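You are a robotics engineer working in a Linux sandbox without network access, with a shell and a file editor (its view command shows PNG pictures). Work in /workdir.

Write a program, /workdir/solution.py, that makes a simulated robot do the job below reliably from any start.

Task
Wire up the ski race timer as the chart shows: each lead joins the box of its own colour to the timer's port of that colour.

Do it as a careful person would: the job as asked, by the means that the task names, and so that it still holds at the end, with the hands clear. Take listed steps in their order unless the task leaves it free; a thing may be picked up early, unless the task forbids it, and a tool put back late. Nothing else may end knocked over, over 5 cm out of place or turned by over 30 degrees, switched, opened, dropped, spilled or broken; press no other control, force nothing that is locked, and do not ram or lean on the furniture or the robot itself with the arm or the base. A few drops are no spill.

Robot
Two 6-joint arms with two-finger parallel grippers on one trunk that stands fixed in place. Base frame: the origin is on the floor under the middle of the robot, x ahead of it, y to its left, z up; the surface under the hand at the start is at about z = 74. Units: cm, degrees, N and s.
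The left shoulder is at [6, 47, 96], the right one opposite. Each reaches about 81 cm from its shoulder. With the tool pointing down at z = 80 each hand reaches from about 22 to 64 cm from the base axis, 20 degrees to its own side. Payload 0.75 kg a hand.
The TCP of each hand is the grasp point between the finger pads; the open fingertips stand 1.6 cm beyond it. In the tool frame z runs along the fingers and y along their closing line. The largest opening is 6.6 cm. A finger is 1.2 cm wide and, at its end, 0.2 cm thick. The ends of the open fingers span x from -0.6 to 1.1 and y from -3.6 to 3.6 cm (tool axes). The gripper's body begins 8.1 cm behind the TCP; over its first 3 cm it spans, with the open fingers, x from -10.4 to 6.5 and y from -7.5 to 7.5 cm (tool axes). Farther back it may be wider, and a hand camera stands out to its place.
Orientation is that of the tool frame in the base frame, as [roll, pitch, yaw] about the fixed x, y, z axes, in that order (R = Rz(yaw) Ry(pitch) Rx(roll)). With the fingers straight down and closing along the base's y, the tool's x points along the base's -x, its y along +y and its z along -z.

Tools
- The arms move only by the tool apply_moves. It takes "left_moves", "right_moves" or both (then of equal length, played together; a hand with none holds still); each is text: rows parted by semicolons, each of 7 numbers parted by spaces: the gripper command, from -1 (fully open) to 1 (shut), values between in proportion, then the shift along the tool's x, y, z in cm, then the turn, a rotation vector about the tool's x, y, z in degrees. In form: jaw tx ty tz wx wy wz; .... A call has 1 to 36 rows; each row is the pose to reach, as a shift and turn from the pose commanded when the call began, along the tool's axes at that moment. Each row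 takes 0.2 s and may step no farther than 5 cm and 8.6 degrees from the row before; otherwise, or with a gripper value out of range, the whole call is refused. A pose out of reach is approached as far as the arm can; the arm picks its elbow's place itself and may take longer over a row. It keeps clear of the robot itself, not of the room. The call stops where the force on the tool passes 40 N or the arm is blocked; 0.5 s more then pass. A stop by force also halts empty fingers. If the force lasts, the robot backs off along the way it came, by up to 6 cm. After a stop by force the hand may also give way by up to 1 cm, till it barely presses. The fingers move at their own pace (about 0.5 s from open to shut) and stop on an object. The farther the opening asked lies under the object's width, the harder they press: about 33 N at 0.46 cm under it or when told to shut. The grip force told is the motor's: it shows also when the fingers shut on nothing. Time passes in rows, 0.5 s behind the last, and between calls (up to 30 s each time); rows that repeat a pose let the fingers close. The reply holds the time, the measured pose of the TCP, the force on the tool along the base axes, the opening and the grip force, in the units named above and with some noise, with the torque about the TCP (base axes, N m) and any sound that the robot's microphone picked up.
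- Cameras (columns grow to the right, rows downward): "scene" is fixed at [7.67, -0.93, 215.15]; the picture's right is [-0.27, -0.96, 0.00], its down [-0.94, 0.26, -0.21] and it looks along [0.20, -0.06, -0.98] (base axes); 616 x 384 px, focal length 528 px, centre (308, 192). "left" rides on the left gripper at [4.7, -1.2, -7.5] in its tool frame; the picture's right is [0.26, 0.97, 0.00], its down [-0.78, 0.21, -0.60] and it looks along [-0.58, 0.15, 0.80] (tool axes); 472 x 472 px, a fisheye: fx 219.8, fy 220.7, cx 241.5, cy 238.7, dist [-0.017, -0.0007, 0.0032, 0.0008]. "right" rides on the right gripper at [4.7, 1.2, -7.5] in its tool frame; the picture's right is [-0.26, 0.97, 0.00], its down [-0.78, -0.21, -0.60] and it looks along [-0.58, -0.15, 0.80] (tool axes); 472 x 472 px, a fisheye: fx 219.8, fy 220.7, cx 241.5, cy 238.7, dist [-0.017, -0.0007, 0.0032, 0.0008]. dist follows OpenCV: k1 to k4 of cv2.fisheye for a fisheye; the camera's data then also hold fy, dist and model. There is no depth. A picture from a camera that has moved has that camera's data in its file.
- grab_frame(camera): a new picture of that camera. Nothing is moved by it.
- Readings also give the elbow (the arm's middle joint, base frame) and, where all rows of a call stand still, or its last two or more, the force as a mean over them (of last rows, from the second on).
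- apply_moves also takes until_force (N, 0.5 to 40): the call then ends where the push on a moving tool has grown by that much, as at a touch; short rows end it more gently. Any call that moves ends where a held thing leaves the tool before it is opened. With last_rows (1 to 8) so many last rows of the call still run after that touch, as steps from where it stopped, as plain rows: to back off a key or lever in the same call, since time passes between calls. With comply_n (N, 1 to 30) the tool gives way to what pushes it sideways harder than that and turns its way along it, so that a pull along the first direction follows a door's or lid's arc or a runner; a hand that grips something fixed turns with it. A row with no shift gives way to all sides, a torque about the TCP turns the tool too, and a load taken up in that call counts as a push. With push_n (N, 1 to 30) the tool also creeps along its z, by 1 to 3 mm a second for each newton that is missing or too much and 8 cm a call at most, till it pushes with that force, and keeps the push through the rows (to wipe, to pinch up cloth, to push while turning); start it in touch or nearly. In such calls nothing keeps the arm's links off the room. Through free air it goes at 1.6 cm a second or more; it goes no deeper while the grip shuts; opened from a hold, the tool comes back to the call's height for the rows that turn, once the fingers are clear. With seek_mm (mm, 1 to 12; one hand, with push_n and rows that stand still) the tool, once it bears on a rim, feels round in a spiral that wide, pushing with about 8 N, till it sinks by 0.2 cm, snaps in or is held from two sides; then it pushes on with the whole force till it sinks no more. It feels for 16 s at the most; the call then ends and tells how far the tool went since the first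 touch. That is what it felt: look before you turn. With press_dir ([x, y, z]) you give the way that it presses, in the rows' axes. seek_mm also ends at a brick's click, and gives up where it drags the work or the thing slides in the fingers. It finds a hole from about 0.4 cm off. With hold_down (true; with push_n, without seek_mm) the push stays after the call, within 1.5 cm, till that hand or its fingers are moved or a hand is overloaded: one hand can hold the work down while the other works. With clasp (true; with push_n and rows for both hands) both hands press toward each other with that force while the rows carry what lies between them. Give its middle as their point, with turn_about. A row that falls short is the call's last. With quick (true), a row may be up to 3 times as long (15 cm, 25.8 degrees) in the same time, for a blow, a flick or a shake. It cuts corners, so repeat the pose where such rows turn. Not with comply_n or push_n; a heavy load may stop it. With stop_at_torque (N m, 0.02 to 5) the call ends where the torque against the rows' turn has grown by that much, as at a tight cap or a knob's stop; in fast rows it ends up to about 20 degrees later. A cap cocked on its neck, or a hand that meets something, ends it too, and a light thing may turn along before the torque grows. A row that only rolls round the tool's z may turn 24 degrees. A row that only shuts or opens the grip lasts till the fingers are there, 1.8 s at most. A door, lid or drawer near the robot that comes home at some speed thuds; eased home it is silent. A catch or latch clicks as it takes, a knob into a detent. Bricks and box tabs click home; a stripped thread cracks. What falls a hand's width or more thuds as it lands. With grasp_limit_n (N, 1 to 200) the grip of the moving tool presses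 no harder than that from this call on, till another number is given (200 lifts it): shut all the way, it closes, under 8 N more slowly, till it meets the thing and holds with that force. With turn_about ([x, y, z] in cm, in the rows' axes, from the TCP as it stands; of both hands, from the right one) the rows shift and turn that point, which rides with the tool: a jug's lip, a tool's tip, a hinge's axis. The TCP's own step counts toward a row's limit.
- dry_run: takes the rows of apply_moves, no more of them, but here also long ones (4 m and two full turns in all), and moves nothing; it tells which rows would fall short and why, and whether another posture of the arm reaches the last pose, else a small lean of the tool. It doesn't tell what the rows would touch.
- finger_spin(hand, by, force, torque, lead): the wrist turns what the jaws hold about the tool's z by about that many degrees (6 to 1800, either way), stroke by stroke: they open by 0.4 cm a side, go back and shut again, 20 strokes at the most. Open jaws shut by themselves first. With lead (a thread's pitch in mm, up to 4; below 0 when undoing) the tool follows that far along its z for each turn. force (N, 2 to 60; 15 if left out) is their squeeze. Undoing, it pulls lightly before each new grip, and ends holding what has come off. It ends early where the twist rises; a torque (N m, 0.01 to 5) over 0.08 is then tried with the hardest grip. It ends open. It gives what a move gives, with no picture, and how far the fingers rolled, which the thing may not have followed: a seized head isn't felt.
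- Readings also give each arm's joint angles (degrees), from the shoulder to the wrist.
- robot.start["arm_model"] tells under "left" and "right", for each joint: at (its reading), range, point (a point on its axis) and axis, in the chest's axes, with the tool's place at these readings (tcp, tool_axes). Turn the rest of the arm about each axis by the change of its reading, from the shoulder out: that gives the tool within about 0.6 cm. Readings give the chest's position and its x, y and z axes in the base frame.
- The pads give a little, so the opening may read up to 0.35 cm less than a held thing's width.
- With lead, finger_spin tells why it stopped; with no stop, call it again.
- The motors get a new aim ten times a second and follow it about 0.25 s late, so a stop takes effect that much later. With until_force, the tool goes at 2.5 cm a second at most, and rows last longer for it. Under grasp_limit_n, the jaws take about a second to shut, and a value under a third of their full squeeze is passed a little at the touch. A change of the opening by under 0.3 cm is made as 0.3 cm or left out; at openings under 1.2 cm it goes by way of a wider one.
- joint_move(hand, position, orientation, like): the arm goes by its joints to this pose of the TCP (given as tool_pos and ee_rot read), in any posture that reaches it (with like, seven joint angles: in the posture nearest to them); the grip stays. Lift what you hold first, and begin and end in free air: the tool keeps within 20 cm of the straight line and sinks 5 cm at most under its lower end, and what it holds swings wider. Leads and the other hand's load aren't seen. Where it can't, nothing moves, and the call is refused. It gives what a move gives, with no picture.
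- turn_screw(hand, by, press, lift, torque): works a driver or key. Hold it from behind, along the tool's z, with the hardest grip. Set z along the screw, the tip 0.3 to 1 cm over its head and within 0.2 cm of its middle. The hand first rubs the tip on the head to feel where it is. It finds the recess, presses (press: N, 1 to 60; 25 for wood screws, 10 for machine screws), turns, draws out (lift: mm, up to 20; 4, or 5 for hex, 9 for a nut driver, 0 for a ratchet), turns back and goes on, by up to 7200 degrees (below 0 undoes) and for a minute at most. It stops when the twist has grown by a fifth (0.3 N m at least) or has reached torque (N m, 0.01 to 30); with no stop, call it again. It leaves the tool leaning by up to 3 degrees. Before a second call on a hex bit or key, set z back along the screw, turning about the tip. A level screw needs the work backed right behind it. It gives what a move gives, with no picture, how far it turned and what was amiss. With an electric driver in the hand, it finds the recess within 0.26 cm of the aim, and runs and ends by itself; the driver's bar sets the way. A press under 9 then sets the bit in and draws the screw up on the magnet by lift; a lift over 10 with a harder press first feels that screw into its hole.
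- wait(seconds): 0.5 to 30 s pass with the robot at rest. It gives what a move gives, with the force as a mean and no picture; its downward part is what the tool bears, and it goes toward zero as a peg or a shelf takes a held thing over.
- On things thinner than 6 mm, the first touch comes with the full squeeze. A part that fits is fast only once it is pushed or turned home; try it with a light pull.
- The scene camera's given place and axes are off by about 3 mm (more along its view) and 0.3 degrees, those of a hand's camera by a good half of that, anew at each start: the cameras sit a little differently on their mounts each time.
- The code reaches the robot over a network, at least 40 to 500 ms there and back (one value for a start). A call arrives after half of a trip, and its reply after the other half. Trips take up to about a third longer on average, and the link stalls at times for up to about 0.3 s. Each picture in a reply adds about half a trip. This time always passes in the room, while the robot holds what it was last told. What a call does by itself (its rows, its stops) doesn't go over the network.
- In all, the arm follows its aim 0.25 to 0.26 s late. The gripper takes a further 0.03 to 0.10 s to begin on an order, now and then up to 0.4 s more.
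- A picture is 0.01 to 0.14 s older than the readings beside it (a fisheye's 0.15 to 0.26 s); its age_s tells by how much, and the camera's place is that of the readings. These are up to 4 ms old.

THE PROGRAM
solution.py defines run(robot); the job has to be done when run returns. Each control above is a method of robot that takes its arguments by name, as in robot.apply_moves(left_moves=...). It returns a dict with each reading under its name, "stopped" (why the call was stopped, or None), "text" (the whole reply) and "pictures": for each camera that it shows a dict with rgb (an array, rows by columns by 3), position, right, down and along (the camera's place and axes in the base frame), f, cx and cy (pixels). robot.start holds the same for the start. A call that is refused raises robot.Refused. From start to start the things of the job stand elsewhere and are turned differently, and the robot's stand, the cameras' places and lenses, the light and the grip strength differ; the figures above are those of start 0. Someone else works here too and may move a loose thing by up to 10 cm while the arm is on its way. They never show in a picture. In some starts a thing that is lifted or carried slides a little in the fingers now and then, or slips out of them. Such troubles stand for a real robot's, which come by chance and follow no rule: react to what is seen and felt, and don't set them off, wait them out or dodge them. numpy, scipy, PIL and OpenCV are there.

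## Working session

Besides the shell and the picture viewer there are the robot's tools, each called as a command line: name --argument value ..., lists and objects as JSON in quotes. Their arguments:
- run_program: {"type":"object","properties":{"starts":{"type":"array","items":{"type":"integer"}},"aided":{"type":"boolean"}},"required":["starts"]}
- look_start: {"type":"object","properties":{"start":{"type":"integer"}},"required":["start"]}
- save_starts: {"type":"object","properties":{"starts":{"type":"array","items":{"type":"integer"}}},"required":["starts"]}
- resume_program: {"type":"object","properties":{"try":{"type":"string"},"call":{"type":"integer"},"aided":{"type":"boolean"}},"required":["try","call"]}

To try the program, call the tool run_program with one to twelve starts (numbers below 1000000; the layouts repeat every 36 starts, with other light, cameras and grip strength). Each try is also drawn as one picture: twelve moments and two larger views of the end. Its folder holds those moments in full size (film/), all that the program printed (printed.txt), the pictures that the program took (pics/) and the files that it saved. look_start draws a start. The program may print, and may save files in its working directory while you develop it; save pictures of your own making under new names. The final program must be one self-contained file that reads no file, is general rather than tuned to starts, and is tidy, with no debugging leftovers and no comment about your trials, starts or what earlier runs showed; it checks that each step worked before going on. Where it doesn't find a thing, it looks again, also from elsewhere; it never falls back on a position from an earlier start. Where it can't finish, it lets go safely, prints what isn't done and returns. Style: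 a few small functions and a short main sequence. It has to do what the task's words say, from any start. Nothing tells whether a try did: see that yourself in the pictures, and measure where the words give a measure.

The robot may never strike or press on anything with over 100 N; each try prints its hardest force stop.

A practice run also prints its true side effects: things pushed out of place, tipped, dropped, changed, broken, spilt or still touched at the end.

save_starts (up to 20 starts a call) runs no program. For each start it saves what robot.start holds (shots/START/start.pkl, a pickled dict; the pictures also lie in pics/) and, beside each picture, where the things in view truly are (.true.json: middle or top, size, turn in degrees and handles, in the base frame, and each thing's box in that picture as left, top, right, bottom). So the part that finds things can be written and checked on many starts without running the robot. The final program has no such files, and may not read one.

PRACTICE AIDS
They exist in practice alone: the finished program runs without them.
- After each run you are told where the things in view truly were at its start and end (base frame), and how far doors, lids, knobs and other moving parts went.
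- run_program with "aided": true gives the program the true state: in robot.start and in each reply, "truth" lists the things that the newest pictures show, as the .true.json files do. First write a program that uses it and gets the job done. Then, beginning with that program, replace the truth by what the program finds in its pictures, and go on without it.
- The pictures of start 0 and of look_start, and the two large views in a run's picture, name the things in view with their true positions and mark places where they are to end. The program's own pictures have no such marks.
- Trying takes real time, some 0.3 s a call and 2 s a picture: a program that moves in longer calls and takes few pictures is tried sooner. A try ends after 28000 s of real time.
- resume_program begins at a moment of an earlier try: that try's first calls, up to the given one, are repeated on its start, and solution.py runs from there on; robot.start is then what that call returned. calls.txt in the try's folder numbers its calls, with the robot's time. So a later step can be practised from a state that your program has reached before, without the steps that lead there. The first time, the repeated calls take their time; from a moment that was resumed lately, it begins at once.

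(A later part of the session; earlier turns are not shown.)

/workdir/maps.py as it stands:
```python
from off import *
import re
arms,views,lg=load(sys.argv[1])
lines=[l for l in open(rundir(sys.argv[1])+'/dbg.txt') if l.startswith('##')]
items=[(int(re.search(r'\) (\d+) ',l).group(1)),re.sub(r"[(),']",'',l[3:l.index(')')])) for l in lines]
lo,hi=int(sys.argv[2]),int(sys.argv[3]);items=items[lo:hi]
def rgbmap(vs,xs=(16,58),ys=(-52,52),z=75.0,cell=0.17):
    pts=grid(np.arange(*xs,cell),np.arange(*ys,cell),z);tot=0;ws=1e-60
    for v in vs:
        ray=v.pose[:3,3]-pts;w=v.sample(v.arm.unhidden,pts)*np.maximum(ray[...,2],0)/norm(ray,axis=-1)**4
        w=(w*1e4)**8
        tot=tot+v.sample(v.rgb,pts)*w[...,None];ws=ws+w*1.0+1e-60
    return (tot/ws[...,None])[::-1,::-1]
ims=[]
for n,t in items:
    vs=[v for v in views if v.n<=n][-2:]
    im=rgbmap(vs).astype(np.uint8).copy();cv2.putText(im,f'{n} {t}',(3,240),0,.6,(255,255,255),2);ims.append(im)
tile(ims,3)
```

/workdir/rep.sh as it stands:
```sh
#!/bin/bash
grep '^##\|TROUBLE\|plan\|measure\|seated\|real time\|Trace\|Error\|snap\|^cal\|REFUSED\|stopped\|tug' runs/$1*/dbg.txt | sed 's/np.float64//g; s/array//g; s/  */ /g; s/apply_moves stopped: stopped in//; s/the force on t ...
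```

```bash
cd /workdir; ./rep.sh 029_start22 170 | tail -70
```

```text
 seated 530 0.38 3.01 [-1.49 0.03 0.08] [-0. -0.17 -0.56]
## ('blue', 'port') 538 [(0.06, 25.3, 17.0, 110), (0.06, 27.3, 14.0, -70), ] ['right', 'left']
 TROUBLE no blue plug lies where it can be grasped 538
## ('blue', 'port') 544 [(0.04, 25.5, 4.6, -50), (0.04, 28.5, 6.8, 20), ] ['right', 'left']
 TROUBLE no blue plug lies where it can be grasped 544
## ('blue', 'port') 550 [(0.03, 25.1, 18.2, 80), (0.03, 27.5, 13.8, -70), ] ['right', 'left']
 TROUBLE no blue plug lies where it can be grasped 550
## ('blue', 'port') 556 [(0.08, 24.3, 7.6, 130), (0.07, 25.3, 17.2, -80), ] ['right', 'left']
 TROUBLE no blue plug lies where it can be grasped 556
## ('blue', 'port') 562 [(0.03, 25.5, -10.8, 100), (0.02, 25.7, 4.4, -50), ] ['right', 'left']
 TROUBLE no blue plug lies where it can be grasped 562
## ('blue', 'port') 568 [(0.02, 27.5, -14.2, -30), (0.02, 25.1, 18.4, -80), ] ['right', 'left']
 TROUBLE no blue plug lies where it can be grasped 568
## ('blue', 'port') 574 [(0.06, 27.3, 13.8, -60), (0.05, 25.3, 17.2, 110), ] ['right', 'left']
 TROUBLE no blue plug lies where it can be grasped 574
## ('blue', 'box') 580 [(0.1, 23.9, 8.0, 120), (0.08, 27.9, 13.0, -20), ] ['right']
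 TROUBLE no blue plug lies where it can be grasped 580
## ('blue', 'box') 586 [(0.02, 25.5, -9.0, 70), (0.02, 27.1, -13.4, -30), ] ['right']
 TROUBLE no blue plug lies where it can be grasped 586
## ('blue', 'box') 592 [(0.06, 30.3, -20.6, -30), (0.05, 27.3, -14.0, 150), ] ['right']
 TROUBLE no blue plug lies where it can be grasped 592
## ('blue', 'box') 598 [(0.08, 24.1, 7.8, 130), (0.07, 27.7, 13.2, 160), ] ['right']
 TROUBLE no blue plug lies where it can be grasped 598
## ('blue', 'box') 604 [(0.05, 25.3, 17.2, 100), (0.04, 27.9, 12.8, -20), ] ['right']
 TROUBLE no blue plug lies where it can be grasped 604
## ('blue', 'box') 610 [(0.03, 24.9, 17.8, -80), (0.02, 27.3, 14.2, -70), ] ['right']
 TROUBLE no blue plug lies where it can be grasped 610
## ('blue', 'box') 616 [(0.03, 25.3, -10.6, -100), (0.03, 23.9, 8.0, 130), ] ['right']
 TROUBLE no blue plug lies where it can be grasped 616
 seated 618 0.4 2.84 [-1.66 0.02 -0. ] [ 0. 0.1 -0.22]
 seated 622 0.41 3.02 [-1.48 -0.03 0.03] [-0. -0.42 -0.33]
 seated 626 0.42 2.82 [-1.68 -0.02 -0. ] [ 0. 0.01 -0.12]
 seated 630 0.42 2.9 [-1.6 -0. 0.08] [ 0. -0.17 0.07]
 seated 634 0.44 2.99 [-1.51 0.04 -0. ] [ 0. 0.15 -0.19]
 seated 638 0.43 3.01 [-1.49 0.04 0.05] [-0. -0.19 -0.63]
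## ('blue', 'port') 646 [(0.04, 27.3, 14.0, -80), (0.03, 25.5, 16.4, -80), ] ['right', 'left']
 TROUBLE no blue plug lies where it can be grasped 646
## ('blue', 'port') 652 [(0.03, 25.3, -10.4, 90), (0.02, 26.9, -13.4, 160), ] ['right', 'left']
 TROUBLE no blue plug lies where it can be grasped 652
## ('blue', 'port') 658 [(0.04, 27.3, 14.2, -80), (0.04, 25.3, 18.0, -80), ] ['right', 'left']
 TROUBLE no blue plug lies where it can be grasped 658
## ('blue', 'port') 664 [(0.03, 24.1, 7.6, 140), (0.02, 26.5, 10.0, 40), ] ['right', 'left']
 TROUBLE no blue plug lies where it can be grasped 664
## ('blue', 'port') 670 [(0.03, 25.9, 4.2, -70), (0.03, 25.5, -10.0, 80), ] ['right', 'left']
 TROUBLE no blue plug lies where it can be grasped 670
## ('blue', 'port') 676 [(0.02, 26.9, -13.8, 20), (0.02, 25.3, 17.2, -80), ] ['right', 'left']
 TROUBLE no blue plug lies where it can be grasped 676
## ('blue', 'port') 682 [(0.03, 25.5, -10.4, 80), (0.03, 27.1, -13.8, 160), ] ['right', 'left']
 TROUBLE no blue plug lies where it can be grasped 682
## ('blue', 'box') 688 [(0.03, 25.3, -10.8, -100), (0.02, 27.3, -14.0, -40), ] ['right']
 TROUBLE no blue plug lies where it can be grasped 688
## ('blue', 'box') 694 [(0.02, 25.3, -10.2, 100), (0.02, 26.9, -13.6, 170), ] ['right']
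 TROUBLE no blue plug lies where it can be grasped 694
## ('blue', 'box') 700 [(0.07, 25.9, 6.6, 170), (0.07, 27.5, 13.4, 170), ] ['right']
 TROUBLE no blue plug lies where it can be grasped 700
## ('blue', 'box') 706 [(0.05, 25.5, -10.4, 80), (0.05, 25.7, -31.4, -130), ] ['right']
 TROUBLE no blue plug lies where it can be grasped 706
## ('blue', 'box') 712 [(0.05, 25.5, -10.2, -110), (0.04, 25.9, -31.0, -130), ] ['right']
 TROUBLE no blue plug lies where it can be grasped 712
## ('blue', 'box') 718 [(0.06, 27.1, -13.8, 150), (0.06, 30.1, -20.4, -20), ] ['right']
 TROUBLE no blue plug lies where it can be grasped 718
## ('blue', 'box') 724 [(0.03, 27.3, 13.8, -80), (0.03, 25.9, 4.2, -70), ] ['right']
 TROUBLE no blue plug lies where it can be grasped 724
 seated 726 0.42 2.84 [-1.66 0.01 0. ] [-0. -0.1 -0.24]
 seated 730 0.41 3.05 [-1.45 -0.04 0.03] [-0. -0.44 -0.13]
 seated 734 0.44 2.86 [-1.64 -0. 0.01] [-0. 0.05 0.09]
 seated 738 0.39 2.91 [-1.59 0.04 0.04] [-0. -0.3 -0.07]
 seated 742 0.45 2.95 [-1.55 0.04 -0.01] [ 0. 0.21 -0.23]
 seated 746 0.4 2.96 [-1.54 0.02 0.07] [-0. -0.08 -0.35]
real time 4400 calls 748
```

```bash
cd /workdir; ./rep.sh 029_start22 170 | head -48; python3 maps.py 029_start22 0 12 | tail -1
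```

```text
cal [-0.13 -0.16 -0.17 0.96 0.73 -3.48 0.13 0.04 0.01 0.08 0.13 0.13] [-0.08 -0.08 -0.05 0.08 1.11 -0.45 0.06 0.07 -0.22 -0.14 0.06 0.04] height 74.12048859672055 {('gree
## ('green', 'port') 50 [(0.94, 44.1, -3.2, 100), (0.93, 39.3, -4.2, 100), ] ['left', 'right']
 plan left red [42.3 11.4] (-10, 12, 0) (([38.3, 4. ]), -105) 
## ('green', 'port') 72 [(0.94, 44.1, -3.2, 100), (0.92, 39.3, -4.2, 100), ] ['left', 'right']
 plan right green [39.3 -4.2] (30, 0, 0) None 
 measure 84 0.41 held [-0.25 -0.02 -0.21] [ 0.01 -1.17 0.69] socket [-0. 0.11 -0.13]
 call 97  row 3 (right hand): FORCE 40 N 
 call 101  row 3 (right hand): FORCE 40 N 
 seated 107 0.44 2.84 [-1.66 -0.05 0.03] [ 0. -0.18 0.24]
 push 114 12 [ 2.99 -0.21 -0. ] [-0.27 0.19 0.11] [-18.2, -7.2, -1.1] 1.32 snap
 seated 119 0.44 2.93 [-1.57 -0.05 0.03] [ 0. -0.15 0.32]
## ('green', 'box') 127 [(1.07, 46.1, -2.2, 70), (0.34, 47.5, 6.8, -90), ] ['left']
 plan right green [46.1 -2.2] (10, -24, 0) (([32.3, -6. ]), -30) 
## ('green', 'box') 149 [(0.93, 34.3, -5.6, -10), (0.33, 47.5, 7.0, -80), ] ['left']
 plan left green [34.3 -5.6] (30, 0, 0) None 
 measure 161 0.37 held [ 0.92 0.08 -0.07] [ 0. -1.54 0.13] socket [ 0. -0.06 0.03]
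 push 176 25 [3.49 0.08 0.09] [ 0.15 -0.13 -0.05] [-20.9, 1.2, -2.0] 1.32 snap
 seated 181 0.42 3.1 [-1.4 0.04 0.03] [-0. -0.5 -0.4]
## ('red', 'port') 189 [(0.92, 38.5, 4.0, -110), (0.83, 38.3, 13.8, -120), ] ['left', 'right']
 plan left red [38.3 13.8] (-10, 0, 0) (([30.3, 14. ]), -105) 
 TROUBLE a cord lies across the plug 193
## ('red', 'port') 199 [(1.02, 38.3, 3.8, -110), (0.86, 38.3, 14.0, -120), ] ['left', 'right']
 plan left red [38.3 3.8] (30, 0, 0) None 
 measure 211 0.44 held [-0.19 0.09 -0.03] [-0.01 -0.85 -0.68] socket [ 0. -0.03 0.01]
 push 225 21 [3. 0.06 0.13] [-0.58 -0.31 -0.2 ] [-18.2, -2.8, -0.1] 1.32 snap
 seated 230 0.42 2.93 [-1.57 0.04 0.03] [ 0. 0.13 -0.31]
## ('red', 'box') 238 [(1.01, 35.7, 9.4, -90), (0.29, 47.7, 4.8, 80), ] ['right']
 plan left red [35.7 9.4] (30, 0, 0) (([ 32.3, -12. ]), -90) 
 TROUBLE a cord lies across the plug 242
## ('red', 'box') 248 [(1.11, 35.7, 9.6, -90), (0.29, 47.7, 2.8, 90), ] ['right']
 plan left red [35.7 9.6] (10, 0, 0) (([36.1, 34.4]), 40) ('TUG', ([36.1, 26.4]))
 tug 250 [36.1 26.4] [-0.72 0.08 0. ]
## ('red', 'box') 267 [(0.95, 33.9, 17.0, -100), (0.32, 47.5, 2.4, -60), ] ['right']
 plan left red [33.9 17. ] (30, 0, 0) (([ 32.3, -12. ]), -90) 
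## ('red', 'box') 289 [(1.01, 32.5, -12.0, -90), (0.32, 47.5, 2.6, -60), ] ['right']
 plan right red [ 32.5 -12. ] (30, 0, 0) None 
 measure 301 0.42 held [-0.02 -0.02 -0.09] [-0. -1.62 -0.05] socket [ 0. 0.03 -0.01]
 push 315 18 [ 3.19 -0.06 0.05] [ 0.02 -0.33 -0.19] [-21.6, -3.5, 2.5] 1.34 snap
 seated 320 0.39 2.96 [-1.54 -0.01 0.07] [ 0. -0.35 0.02]
## ('yellow', 'port') 328 [(0.93, 26.9, -23.4, 110), (0.9, 33.1, -30.2, 130), ] ['right', 'left']
 plan right yellow [ 26.9 -23.4] (30, 0, 0) None 
 measure 341 0.44 held [-0.05 -0.04 -0.09] [ 0.01 -2.29 0.29] socket [ 0. 0.06 -0.01]
 push 356 25 [ 3.16 -0.08 -0. ] [ 0. -0.04 -0.15] [-24.8, 0.6, 0.0] 1.32 snap
 seated 361 0.42 3.0 [-1.5 -0.02 0.01] [ 0. 0.33 -0.18]
## ('yellow', 'box') 369 [(0.97, 39.5, -24.0, -10), (0.28, 47.7, -1.0, 80), ] ['left']
 plan right yellow [ 39.5 -24. ] (30, 0, 0) (([34.3, -8. ]), -45) 
## ('yellow', 'box') 391 [(0.97, 34.3, -8.4, -40), (0.29, 47.7, -1.6, 100), ] ['left']
 plan left yellow [34.3 -8.4] (30, 0, 0) None 
None
```

View /workdir/v/a.png

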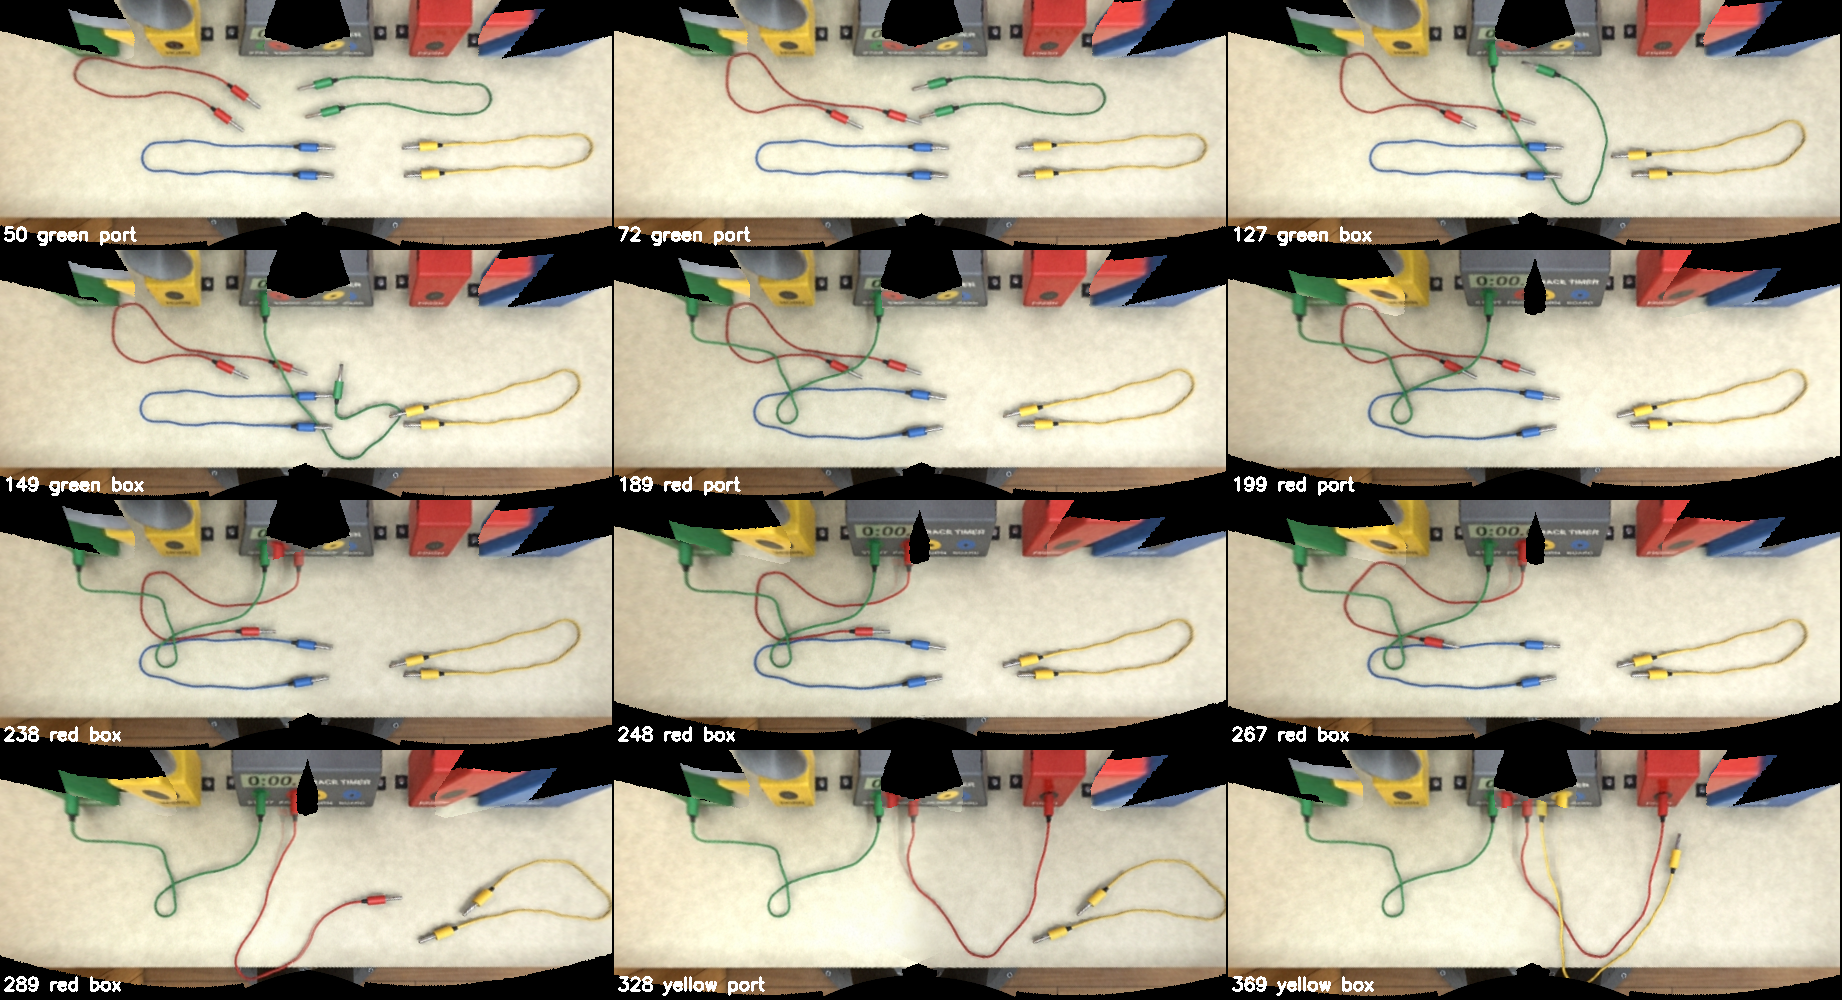

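```bash
cd /workdir; ./rep.sh 029_start20 150 | grep -v 'seated\|measure\|push\|FORCE' | head -60; python3 maps.py 029_start20 0 15 | tail -1
```

```text
cal [-0.04 0.51 -0.38 -0.01 0.44 0.04 -0. 0.26 -0.21 -0.09 0.09 0.07] [ 0.56 0.53 -0.13 -1.73 0.29 -1.23 0.11 0.12 -0.02 -0.1 -0. -0.03] height 73.721
## ('green', 'port') 54 [(1.04, 47.1, -18.2, 80), (1.0, 42.5, -17.2, 80), ] ['left', 'right']
 plan left blue [47.9 0.4] (10, 24, 0) (([38.3, -2. ]), -105) 
## ('green', 'port') 80 [(1.03, 47.1, -18.2, 80), (1.02, 42.5, -17.2, 80), ] ['left', 'right']
 plan right green [ 42.5 -17.2] (30, 0, 0) None 
 TROUBLE the plug lies badly in the hand 98
## ('green', 'port') 108 [(1.17, 45.9, -16.2, 40), (1.08, 48.1, -17.8, 10), ] ['left', 'right']
 plan right green [ 45.9 -16.2] (10, 0, 0) (([44.3, -4. ]), 60) 
 TROUBLE a cord lies across the plug 112
## ('green', 'port') 122 [(1.11, 45.9, -16.2, 40), (1.06, 48.3, -17.6, 20), ] ['left', 'right']
 plan right green [ 45.9 -16.2] (10, 0, 0) (([ 34.1, -19.4]), 30) ('TUG', ([ 42.1, -19.4]))
 tug 124 [ 42.1 -19.4] [0.27 0.07 0. ]
## ('green', 'port') 145 [(1.14, 37.7, -16.4, 40), (1.08, 40.1, -17.8, 20), ] ['left', 'right']
 plan right green [ 37.7 -16.4] (10, 0, 0) (([44.3, -4. ]), 60) 
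 TROUBLE a cord lies across the plug 149
## ('green', 'port') 159 [(1.15, 37.7, -16.4, 40), (1.1, 39.9, -18.0, 20), ] ['left', 'right']
 plan right green [ 37.7 -16.4] (10, 0, 0) (([ 34.1, -27.6]), 50) ('TUG', ([ 34.1, -19.6]))
 tug 161 [ 34.1 -19.6] [ 2. -1.45 0. ]
## ('green', 'port') 182 [(1.09, 36.9, -16.0, 40), (1.03, 36.3, -25.2, 30), ] ['left', 'right']
 plan right green [ 36.3 -25.2] (10, 0, 0) (([44.3, -4. ]), 60) 
## ('green', 'port') 208 [(1.07, 44.7, -4.0, 60), (1.06, 39.9, -5.6, 60), ] ['left', 'right']
 plan right green [44.7 -4. ] (30, 0, 0) None 
## ('green', 'box') 273 [(1.06, 43.1, -6.4, -20), (0.31, 52.7, 1.2, -90), ] ['left']
 plan left green [43.1 -6.4] (30, 0, 0) None 
## ('red', 'port') 317 [(0.91, 50.7, 11.2, -100), (0.8, 40.5, 13.6, -120), ] ['right', 'left']
 plan left red [40.5 13.6] (30, 0, 0) None 
 TROUBLE a cord lies across the plug 321
## ('red', 'port') 331 [(1.0, 50.7, 11.2, -100), (0.89, 40.7, 14.0, -120), ] ['right', 'left']
 plan left red [40.7 14. ] (10, 0, 0) (([42.9, 26.4]), 70) ('TUG', ([42.9, 18.4]))
 tug 333 [42.9 18.4] [-0.7 0.17 0. ]
## ('red', 'port') 354 [(1.02, 50.7, 12.4, -90), (0.75, 41.1, 22.0, -90), ] ['right', 'left']
 plan left red [41.1 22. ] (30, 0, 0) None 
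 TROUBLE a cord is caught with the plug 366
## ('red', 'port') 376 [(0.82, 50.7, 12.2, -90), (0.8, 40.5, 21.6, -90), ] ['right', 'left']
 plan left red [40.5 21.6] (10, 0, 0) (([36.7 , 32.73]), 80) ('TUG', ([40.7, 25.8]))
 tug 378 [40.7 25.8] [0.2 0.03 0. ]
## ('red', 'port') 399 [(0.96, 34.7, 28.2, -110), (0.83, 50.7, 12.2, -90), ] ['right', 'left']
 plan left red [34.7 28.2] (30, 0, 0) None 
## ('red', 'box') 442 [(0.96, 50.9, 12.6, -50), (0.3, 52.7, -1.0, 90), ] ['right']
 plan left red [50.9 12.6] (10, 0, 0) (([30.1, 21.6]), 0) ('TUG', ([38.1, 21.6]))
 tug 444 [38.1 21.6] [-0.2 -0. 0. ]
## ('red', 'box') 465 [(1.02, 45.1, 18.8, -20), (0.67, 25.1, 11.6, 40), ] ['right']
 plan left red [45.1 18.8] (30, 12, 0) (([36.3, -6. ]), -15) 
## ('red', 'box') 491 [(1.0, 34.5, -8.0, -60), (0.3, 52.9, -0.8, 80), ] ['right']
 plan right red [34.5 -8. ] (30, 0, 0) None 
## ('yellow', 'port') 534 [(0.2, 24.5, -53.8, -100), (0.17, 25.1, 33.0, 90), ] ['right']
 TROUBLE no yellow plug lies where it can be grasped 534
## ('yellow', 'port') 544 [(0.33, 23.9, 54.2, 0), (0.28, 24.9, -53.8, -100), ] ['right']
 plan left yellow [23.9 54.2] (-10, 0, 0) (([32.3, 8. ]), 90) 
 TROUBLE the yellow plug is not where it was seen 548
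## ('yellow', 'port') 558 [(0.16, 24.9, 38.6, 80), (0.14, 24.3, -5.0, -10), ] ['right']
 TROUBLE no yellow plug lies where it can be grasped 558
## ('yellow', 'port') 568 [(0.21, 24.5, -53.6, -100), (0.16, 25.1, 33.0, 90), ] ['right']
 TROUBLE no yellow plug lies where it can be grasped 568
## ('yellow', 'port') 578 [(0.28, 24.9, -53.8, -100), (0.23, 25.1, -48.0, 90), ] ['right']
 TROUBLE no yellow plug lies where it can be grasped 578
## ('yellow', 'port') 588 [(0.16, 24.9, 38.8, 80), (0.14, 24.1, -5.0, -10), ] ['right']
 TROUBLE no yellow plug lies where it can be grasped 588
## ('yellow', 'port') 598 [(0.22, 24.5, -53.4, -100), (0.16, 25.1, 33.0, 80), ] ['right']
 TROUBLE no yellow plug lies where it can be grasped 598
None
```

View /workdir/v/a.png

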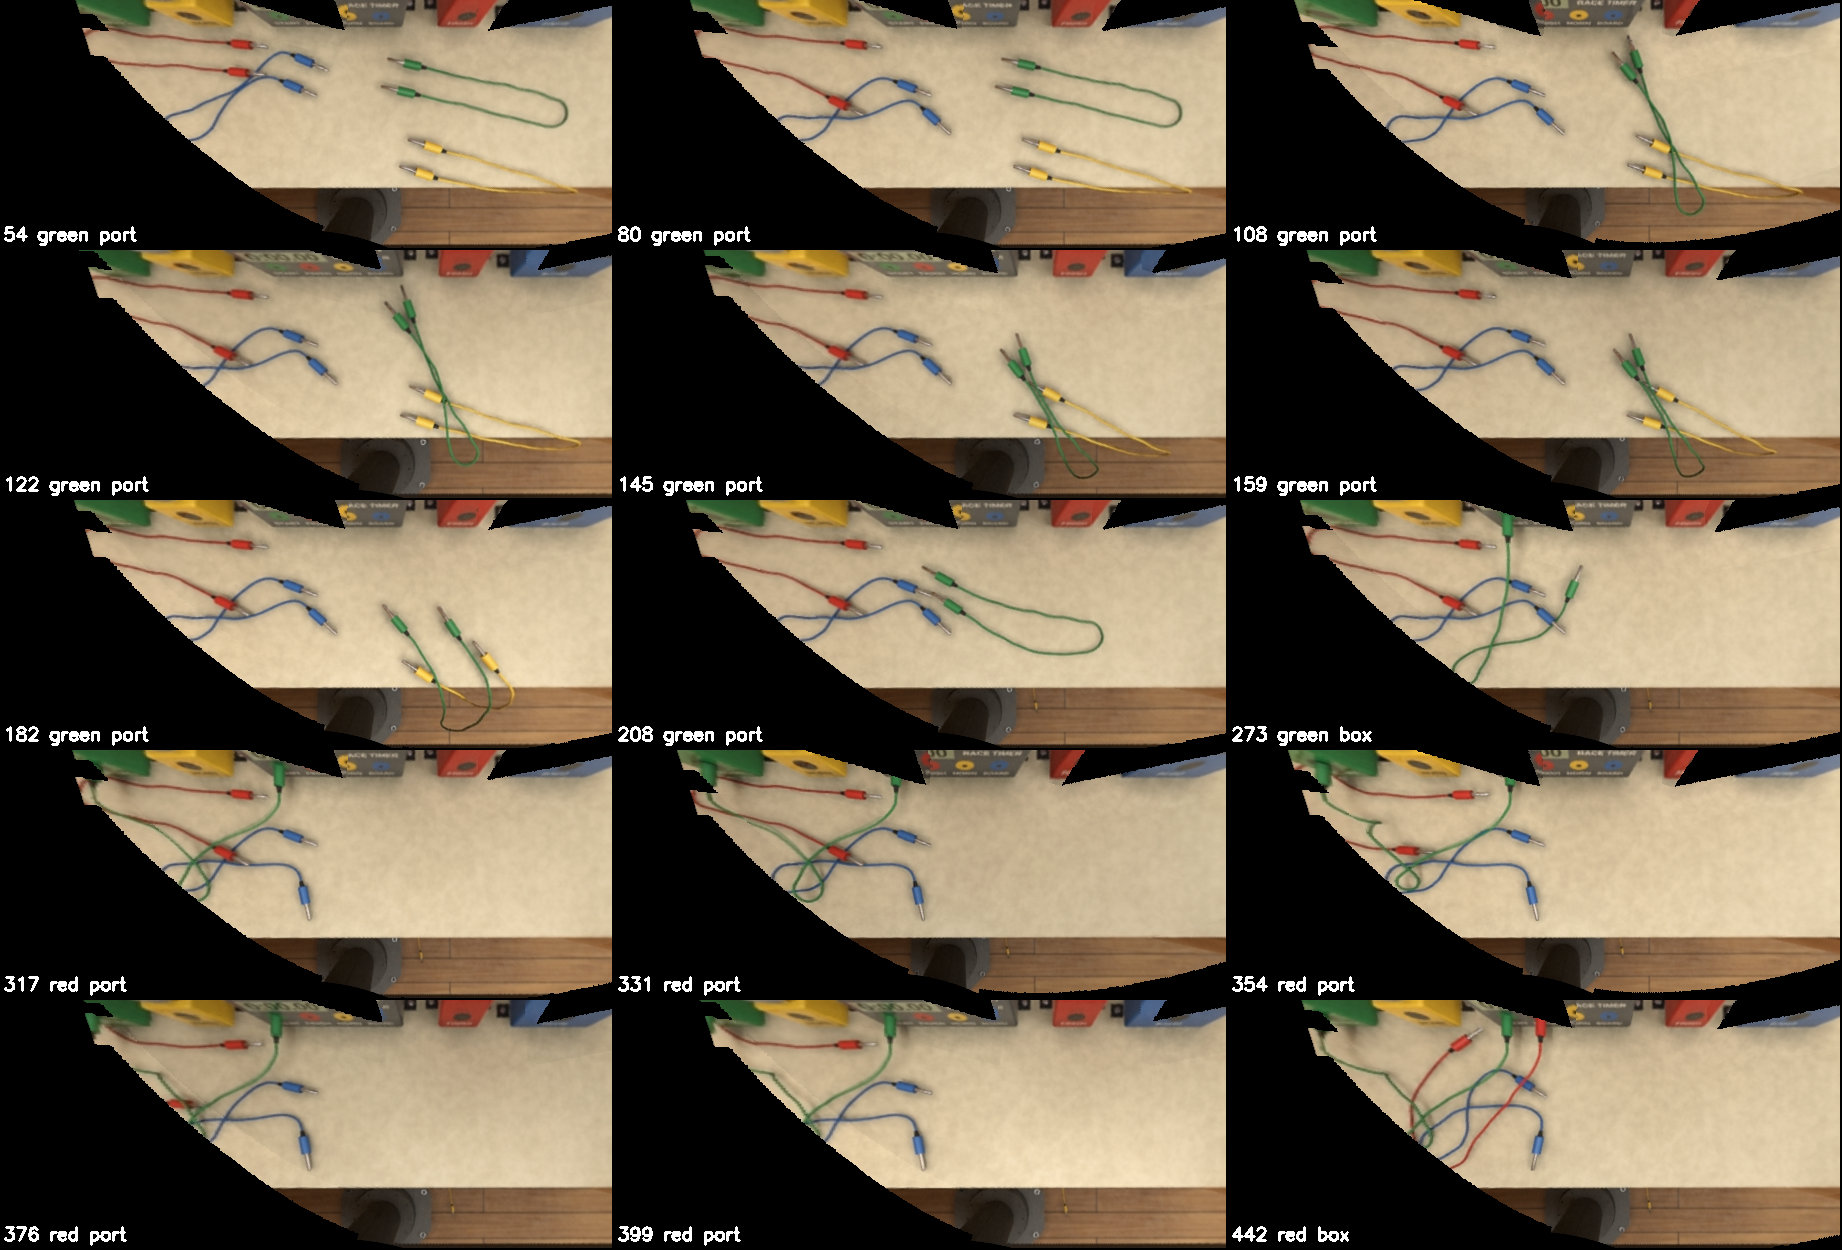

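```bash
cd /workdir; sed -i 's/vs=\[v for v in views if v.n<=n\]\[-2:\]/vs=[v for v in views if v.n<=n][-4:];vs=vs if items[0][0]!=50 and NV==4 else vs[-2:]/; s/^lo,hi=/NV=4 if items[0][0]>52 else 2\nlo,hi=/; s/items\[0\]\[0\]!=50 and //' maps.py; ./rep.sh 029_start21 150 | grep -v 'seated\|measure\|push\|FORCE' | head -50; python3 maps.py 029_start21 0 15 | tail -1
```

```text
cal [ 0.05 0.01 -0.24 0.03 -0.04 -2.28 0.23 0.11 -0.15 0.14 -0.04 -0.04] [-0.07 -0.29 -0.01 -0.27 0.42 0.24 0.02 0.17 0.1 -0.13 -0.07 -0.05] height 74
## ('green', 'port') 54 [(0.97, 43.3, -9.0, 70), (0.96, 48.1, -10.0, 70), ] ['left', 'right']
 plan right green [43.3 -9. ] (30, 0, 0) None 
## ('green', 'box') 173 [(0.97, 49.9, -9.2, 90), (0.25, 49.5, -13.4, -90), ] ['left']
 plan right green [49.9 -9.2] (10, -24, 0) (([32.3, 6. ]), 60) 
## ('green', 'box') 199 [(0.95, 33.3, 8.0, 120), (0.28, 39.9, -5.8, 80), ] ['left']
 plan right green [33.3 8. ] (30, 0, 0) (([32.3, 8. ]), 60) 
## ('green', 'box') 225 [(0.94, 32.7, 9.4, 100), (0.3, 38.5, -7.4, -100), ] ['left']
 plan left green [32.7 9.4] (30, 0, 0) None 
## ('red', 'port') 268 [(1.01, 39.9, 9.6, -80), (1.0, 44.5, 10.8, -80), ] ['right', 'left']
 plan left red [39.9 9.6] (30, 0, 0) None 
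## ('red', 'box') 311 [(1.0, 47.3, 9.4, -70), (0.26, 52.9, -1.0, 80), ] ['right']
 plan left red [47.3 9.4] (10, 24, 0) (([32.3, -4. ]), -45) 
## ('red', 'box') 339 [(0.92, 34.1, -5.8, -100), (0.28, 34.3, 7.2, 160), ] ['right']
 plan left red [34.1 -5.8] (30, 0, 0) (([ 32.3, -12. ]), -105) 
 TROUBLE a cord lies across the plug 343
## ('red', 'box') 353 [(1.0, 34.1, -5.8, -100), (0.34, 24.5, -54.4, 0), ] ['right']
 plan left red [34.1 -5.8] (10, 0, 180) (([38.9 , 5.33]), 80) ('TUG', ([34.9, -1.6]))
 tug 355 [34.9 -1.6] [-0.43 0.13 0. ]
## ('red', 'box') 376 [(1.13, 38.1, 0.8, -110), (0.36, 24.3, -54.4, 0), ] ['right']
 plan left red [38.1 0.8] (30, 0, 0) (([ 32.3, -12. ]), -105) 
 TROUBLE a cord lies across the plug 380
## ('red', 'box') 390 [(0.85, 38.1, 0.6, -110), (0.33, 36.5, 13.2, -70), ] ['right']
 plan left red [38.1 0.6] (10, 0, 0) (([41.7, 16.4]), 40) ('TUG', ([41.7, 8.4]))
 tug 392 [41.7 8.4] [0.67 0.48 0. ]
## ('red', 'box') 413 [(0.94, 36.7, 8.4, -170), (0.27, 37.1, 13.2, 100), ] ['right']
 plan left red [36.7 8.4] (30, 0, 0) (([32.3, 8. ]), 105) 
 TROUBLE a cord lies across the plug 417
## ('red', 'box') 427 [(1.06, 36.7, 8.6, -170), (0.3, 37.5, 12.8, 90), ] ['right']
 plan left red [36.7 8.6] (30, 0, 180) (([44.9 , -0.93]), 120) ('TUG', ([40.9, 6. ]))
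 tug 429 [40.9 6. ] [-0.27 -0.07 0. ]
## ('red', 'box') 450 [(1.01, 39.1, 1.4, -150), (0.28, 42.5, 3.2, 30), ] ['right']
 plan right red [39.1 1.4] (-10, 0, 0) (([38.3, -4. ]), 105) 
## ('red', 'box') 477 [(0.87, 38.1, -4.8, 140), (0.26, 50.3, -0.4, -110), ] ['right']
 plan right red [38.1 -4.8] (30, 0, 0) None 
## ('yellow', 'port') 521 [(0.96, 36.1, 12.2, 110), (0.57, 25.1, -7.6, 60), ] ['right']
 plan right yellow [25.1 -7.6] (-10, 12, 0) (([36.3, -8. ]), 90) 
 TROUBLE a cord lies across the plug 525
## ('yellow', 'port') 535 [(1.1, 36.1, 12.2, 110), (0.51, 25.3, -7.2, 10), ] ['right']
 plan right yellow [25.3 -7.2] (-10, 0, 0) (([40.3, -6. ]), 75) 
 TROUBLE the right hand holds no plug 549
## ('yellow', 'port') 559 [(0.89, 36.3, 12.0, 110), (0.68, 24.9, -8.0, 50), ] ['right']
 plan left yellow [24.9 -8. ] (30, 0, 180) (([40.3, -2. ]), 75) 
 TROUBLE the yellow plug is not where it was seen 563
## ('yellow', 'port') 573 [(0.98, 36.3, 12.0, 110), (0.59, 25.1, -7.6, 50), ] ['right']
 plan left yellow [36.3 12. ] (30, 0, 0) (([32.3, 8. ]), 105) 
 TROUBLE a cord lies across the plug 576
## ('yellow', 'port') 586 [(1.13, 36.1, 12.2, 110), (0.53, 25.1, -7.2, 10), ] ['right']
 plan left yellow [36.1 12.2] (10, 0, 180) (([37.5, 0.4]), 110) ('TUG', ([37.5, 8.4]))
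 tug 588 [37.5 8.4] [0.26 0.12 0. ]
None
```

View /workdir/v/a.png

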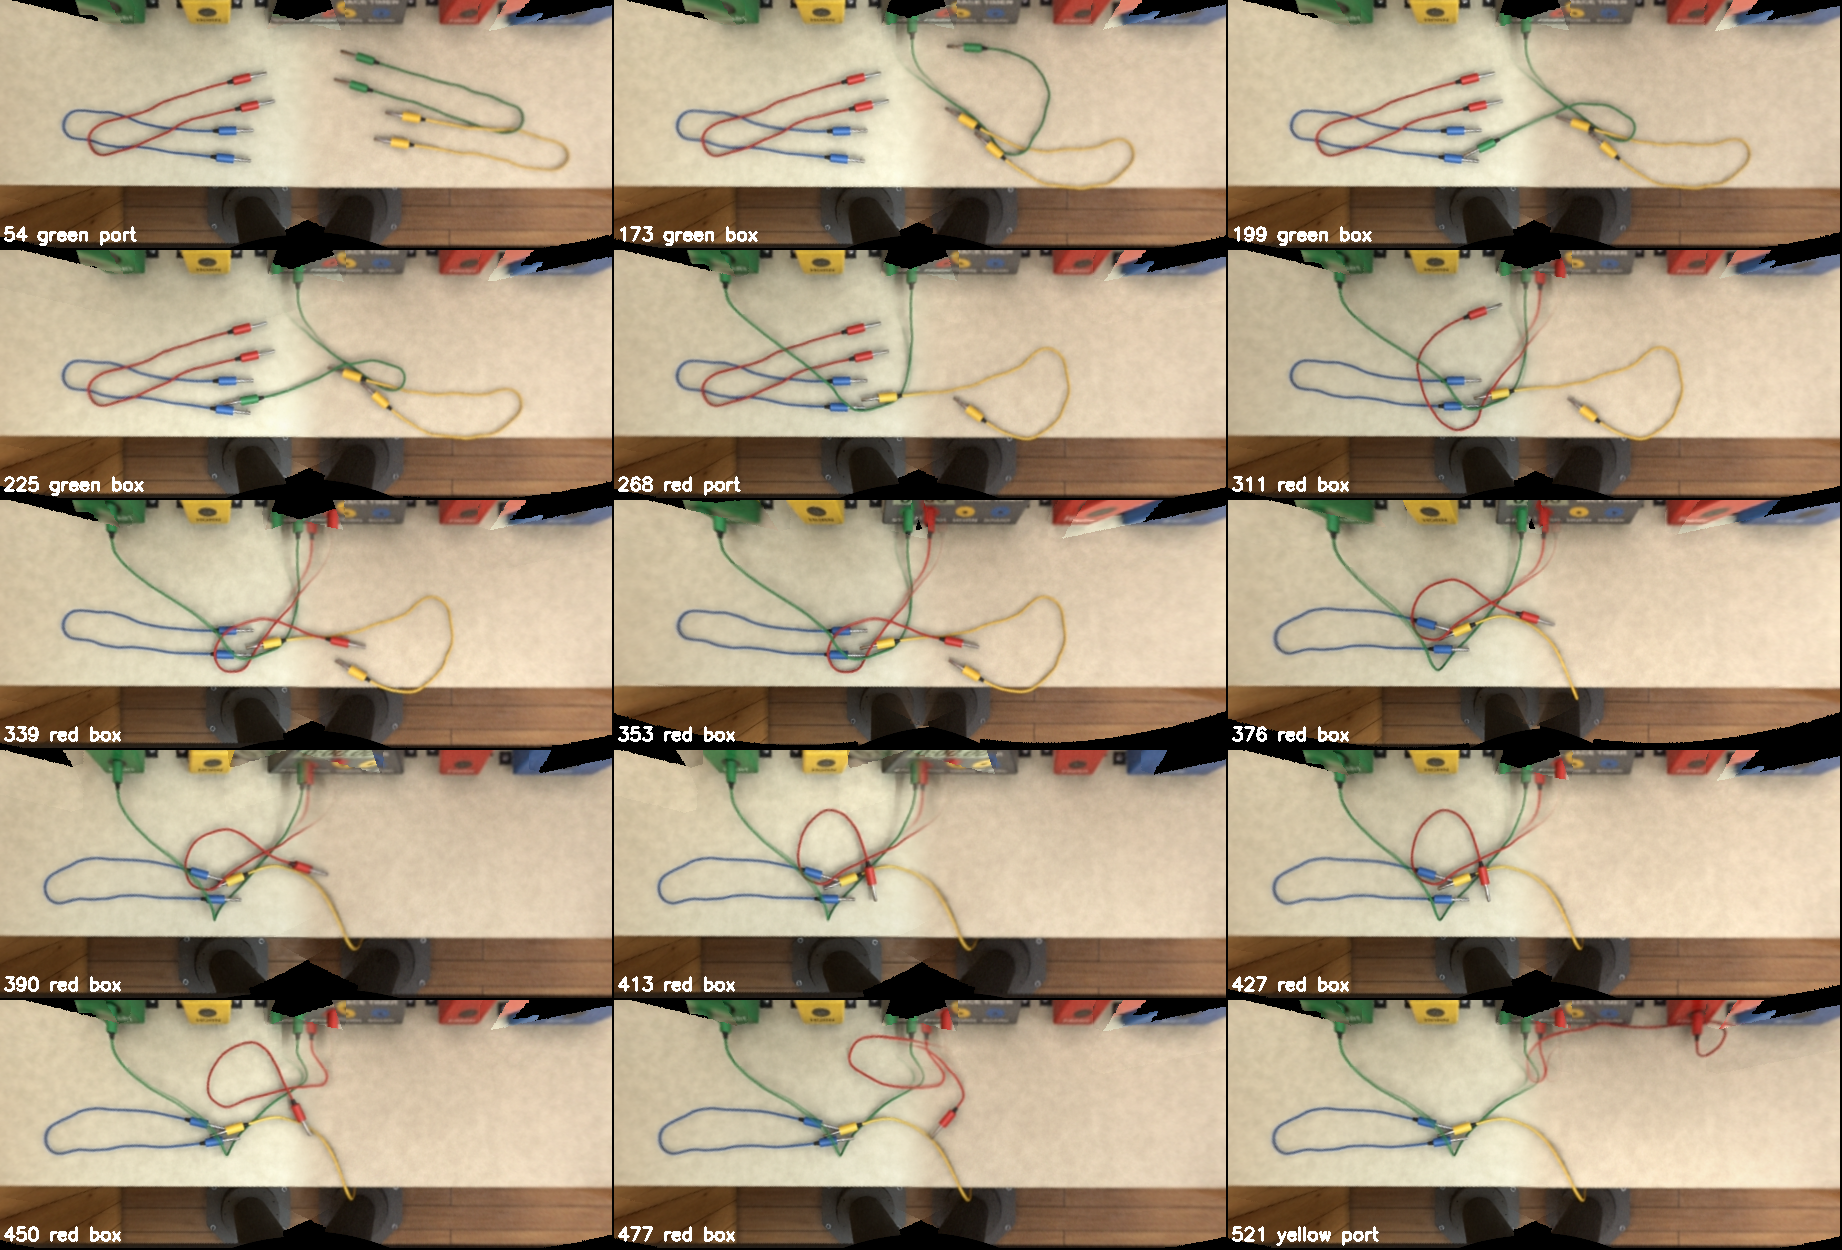

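```bash
cd /workdir; ./rep.sh 029_start29 130 | grep -v 'seated\|measure\|push\|FORCE\|^ tug' | sed 's/), (.*//' | tail -n +2 | head -130 | cut -c1-110; python3 maps.py 029_start29 0 18 | tail -1; cp v/a.png v/b.png;  python3 maps.py 029_start29 18 36 | tail -1
```

```text
## ('green', 'port') 50 [(1.0, 35.9, -11.6, 90
 plan right green [ 31.1 -11.8] (30, 0, 0) (([32.3, 12. ]), 90) 
 TROUBLE a cord lies across the plug 54
## ('green', 'port') 60 [(1.06, 35.9, -11.6, 90
 plan right green [ 31.1 -11.8] (10, 0, 0) (([ 31.1, -25.4]), 90) ('TUG', ([ 31.1, -17.4]))
## ('green', 'port') 79 [(1.07, 36.1, -11.6, 90
 plan right green [ 30.5 -19.4] (30, 0, 0) (([32.3, 12. ]), 90) 
## ('green', 'port') 101 [(1.13, 40.7, -9.2, 40
 plan left green [32.5 12.2] (30, 0, 0) None 
## ('green', 'box') 140 [(1.04, 41.1, -9.0, 0
 plan right green [41.1 -9. ] (30, 0, 0) (([32.3, -4. ]), -15) 
## ('green', 'box') 163 [(0.91, 32.3, -4.4, -30
 plan left green [32.3 -4.4] (30, 0, 0) None 
 TROUBLE a cord lies across the plug 167
## ('green', 'box') 173 [(1.02, 32.3, -4.4, -30
 plan left green [32.3 -4.4] (10, 0, 0) (([27.5, 6.4]), 140) ('TUG', ([27.5, -1.6]))
## ('green', 'box') 194 [(1.02, 31.9, 1.8, -50
 plan left green [31.9 1.8] (10, 0, 0) (([32.3, 10. ]), 15) 
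 TROUBLE a cord lies across the plug 198
## ('green', 'box') 204 [(0.6, 32.1, 1.4, -50
 plan left green [32.1 1.4] (10, 0, 0) (([27.9, 14. ]), 140) ('TUG', ([27.9, 6. ]))
## ('green', 'box') 224 [(0.95, 33.1, 10.0, 0
 plan left green [33.1 10. ] (30, 0, 0) None 
## ('red', 'port') 263 [(0.91, 35.9, 24.8, -130
 plan left red [35.9 24.8] (-10, 12, 0) (([30.3, 12. ]), -105) 
## ('red', 'port') 285 [(0.91, 30.1, 12.2, -100
 plan left red [30.1 12.2] (30, 0, 0) None 
## ('red', 'box') 324 [(0.99, 42.1, 20.4, -80
 plan left red [42.1 20.4] (10, 0, 180) (([23.9, 28.2]), 0) ('TUG', ([31.9, 28.2]))
## ('red', 'box') 343 [(0.98, 37.5, 24.8, -50
 plan left red [37.5 24.8] (30, 24, 0) (([ 32.3, -10. ]), -45) 
## ('red', 'box') 365 [(0.92, 32.1, -10.6, -90
 plan right red [ 32.1 -10.6] (30, 0, 0) None 
## ('yellow', 'port') 406 [(0.96, 35.1, 2.4, 70
 plan left yellow [29.9 4.4] (30, 0, 0) None 
## ('yellow', 'box') 517 [(0.81, 35.1, 2.2, 70
 plan right yellow [35.1 2.2] (30, 0, 0) (([30.3, 10. ]), 75) 
 TROUBLE a cord lies across the plug 521
## ('yellow', 'box') 527 [(0.83, 35.1, 2.2, 70
 plan right yellow [35.1 2.2] (10, 0, 0) (([29.3 , -8.73]), 70) ('TUG', ([33.3, -1.8]))
## ('yellow', 'box') 546 [(1.09, 37.9, -5.6, 30
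 plan right yellow [37.9 -5.6] (30, 0, 0) (([32.3, 12. ]), 30) 
 call 556  row 8 (right hand): the held thing left the tool
 TROUBLE the plug is held down 559
## ('yellow', 'box') 565 [(0.99, 39.7, -6.6, 10
 plan right yellow [39.7 -6.6] (30, 0, 0) (([32.3, 10. ]), 15) 
## ('yellow', 'box') 587 [(0.89, 33.1, 10.2, 60
 plan left yellow [33.1 10.2] (30, 0, 0) None 
## ('blue', 'port') 625 [(0.92, 23.1, 27.0, -130
 plan left blue [23.1 27. ] (30, -12, 0) (([28.3, -2. ]), -105) 
 TROUBLE the left arm did not get to its goal 642
## ('blue', 'port') 648 [(0.97, 22.9, 22.8, -110
 plan left blue [22.9 22.8] (30, -12, 0) (([28.3, 34. ]), -105) 
 TROUBLE a cord lies across the plug 652
## ('blue', 'port') 658 [(0.92, 22.9, 22.4, -110
 plan left blue [22.9 22.4] (10, 0, 0) (([31.3 , 34.53]), 10) ('TUG', ([27.3, 27.6]))
## ('blue', 'port') 677 [(0.7, 25.1, 19.6, -170
 plan left blue [25.1 19.6] (30, 0, 0) None 
 TROUBLE a cord lies across the plug 681
## ('blue', 'port') 687 [(0.33, 25.1, 19.6, -170
 plan left blue [25.1 19.6] (30, 0, 0) None 
 TROUBLE the left arm did not get to its goal 705
## ('blue', 'port') 711 [(0.55, 24.5, 18.2, -160
 plan left blue [24.5 18.2] (10, 0, 0) (([28.3, -2. ]), -105) 
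 TROUBLE the left arm did not get to its goal 728
 TROUBLE the left arm did not get to its goal 729
## ('blue', 'port') 735 [(0.41, 24.3, 17.0, -160
 plan left blue [24.3 17. ] (30, 0, 0) None 
 TROUBLE a cord lies across the plug 739
## ('blue', 'box') 745 [(0.43, 24.1, 16.8, -160
 plan left blue [24.1 16.8] (10, 0, 0) (([28.3, -8. ]), -105) 
 TROUBLE the left arm did not get to its goal 762
 TROUBLE the left arm did not get to its goal 763
## ('blue', 'box') 769 [(0.64, 23.7, 15.6, -150
 plan left blue [23.7 15.6] (30, 12, 0) (([ 28.3, -10. ]), -105) 
 TROUBLE the blue plug cannot be grasped as it lies 773
## ('blue', 'box') 779 [(0.79, 23.5, 15.6, -150
 plan left blue [23.5 15.6] (30, 0, 0) (([39.03, 17.4 ]), 40) ('TUG', ([32.1, 21.4]))
## ('blue', 'box') 798 [(0.68, 29.9, 14.2, -160
 plan left blue [29.9 14.2] (10, 0, 0) (([28.3, -8. ]), -105) 
 TROUBLE a cord lies across the plug 802
## ('blue', 'box') 808 [(0.78, 29.9, 14.2, -160
 plan left blue [29.9 14.2] (10, 0, 0) (([28.3, -8. ]), -105) 
## ('blue', 'box') 830 [(0.91, 27.5, -8.6, -90
 plan right blue [27.5 -8.6] (30, 0, 0) None 
## ('blue', 'port') 942 [(0.31, 43.7, -36.4, -50
 plan right blue [ 43.7 -36.4] (10, 0, 180) (([ 24.9 , -24.67]), 0) ('TUG', ([ 28.9, -31.6]))
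## ('blue', 'port') 961 [(0.65, 42.7, -33.6, -10
 plan right blue [ 20.3 -28.6] (-10, 0, 180) (([ 30.23, -18.8 ]), -130) ('TUG', ([ 24.9, -28.8]))
## ('blue', 'port') 980 [(0.46, 42.5, -33.8, -20
 plan right blue [ 20.3 -26.6] (-10, 0, 0) (([ 30.23, -16.8 ]), 60) ('TUG', ([ 25.7, -26.8]))
 TROUBLE the right arm did not get to its goal 993
## ('blue', 'port') 999 [(0.43, 42.7, -34.4, -10
 plan right blue [ 20.3 -28.6] (10, 0, 0) (([ 30.23, -18.2 ]), 80) ('TUG', ([ 27.5, -28.2]))
 TROUBLE the right arm did not get to its goal 1013
## ('blue', 'port') 1019 [(0.87, 42.5, -32.4, 0
 plan right blue [ 38.5 -31.2] (30, 12, 180) (([ 32.3, -28. ]), 105) 
 TROUBLE the blue plug is not where it was seen 1023
## ('blue', 'port') 1029 [(0.61, 42.5, -33.6, -10
 plan right blue [ 20.3 -26.2] (10, 0, 180) (([ 30.23, -14.6 ]), 80) ('TUG', ([ 25.3, -24.6]))
 TROUBLE the blue cord is not where it was seen 1033
## ('blue', 'port') 1039 [(0.38, 42.7, -34.6, -10
 plan right blue [ 20.3 -26.8] (10, 0, 0) (([ 30.23, -15. ]), 80) ('TUG', ([ 28.1, -25. ]))
 TROUBLE the blue cord is not where it was seen 1043
## ('blue', 'port') 1049 [(0.76, 42.5, -32.4, 0
 plan right blue [ 20.3 -24.6] (10, 0, 180) (([ 30.23, -12.6 ]), 80) ('TUG', ([ 26.5, -22.6]))
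 TROUBLE the right arm did not get to its goal 1065
## ('blue', 'port') 1071 [(0.59, 42.5, -33.6, -10
 plan right blue [ 20.3 -28. ] (10, 0, 0) (([ 30.23, -17.2 ]), -150) ('TUG', ([ 30.1, -27.2]))
 TROUBLE the right arm did not get to its goal 1084
## ('blue', 'port') 1138 [(0.32, 43.7, -36.8, -60
 plan right blue [ 43.7 -36.8] (10, 0, 0) (([ 23.77, -23.8 ]), 160) ('TUG', ([ 30.7, -27.8]))
 TROUBLE the right arm did not get to its goal 1151
## ('blue', 'port') 1157 [(0.17, 43.9, -35.4, -40
 plan right blue [ 20.3 -28.8] (-10, 0, 0) (([ 30.23, -16.6 ]), 100) ('TUG', ([ 25.1, -26.6]))
## ('blue', 'port') 1176 [(0.22, 43.7, -35.0, 100
 plan right blue [ 20.3 -29.4] (10, 0, 180) (([ 30.23, -19.6 ]), -150) ('TUG', ([ 29.3, -29.6]))
 TROUBLE the right arm did not get to its goal 1189
## ('blue', 'port') 1195 [(0.34, 43.9, -32.6, -10
 plan right blue [ 20.3 -29.2] (10, 0, 180) (([ 30.23, -18. ]), -130) ('TUG', ([ 27.7, -28. ]))
## ('blue', 'port') 1215 [(0.39, 43.9, -32.6, -10
 plan right blue [ 20.3 -29. ] (-10, 0, 0) (([ 30.23, -18.2 ]), 100) ('TUG', ([ 25.1, -28.2]))
## ('blue', 'port') 1234 [(0.36, 43.9, -32.6, -10
 plan right blue [ 20.3 -29. ] (-10, 0, 0) (([ 30.23, -18.2 ]), 100) ('TUG', ([ 24.9, -28.2]))
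## ('blue', 'port') 1253 [(0.35, 43.9, -32.6, -10
 plan right blue [ 20.3 -28.8] (10, 0, 180) (([ 30.23, -18. ]), -140) ('TUG', ([ 27.5, -28. ]))
## ('blue', 'port') 1273 [(0.38, 43.9, -32.6, -10
 plan right blue [ 20.3 -28. ] (10, 0, 0) (([ 30.23, -18. ]), -150) ('TUG', ([ 29.9, -28. ]))
 call 1283  row 27 (right hand): the arm was blocked
 TROUBLE the right arm did not get to its goal 1286
None
```

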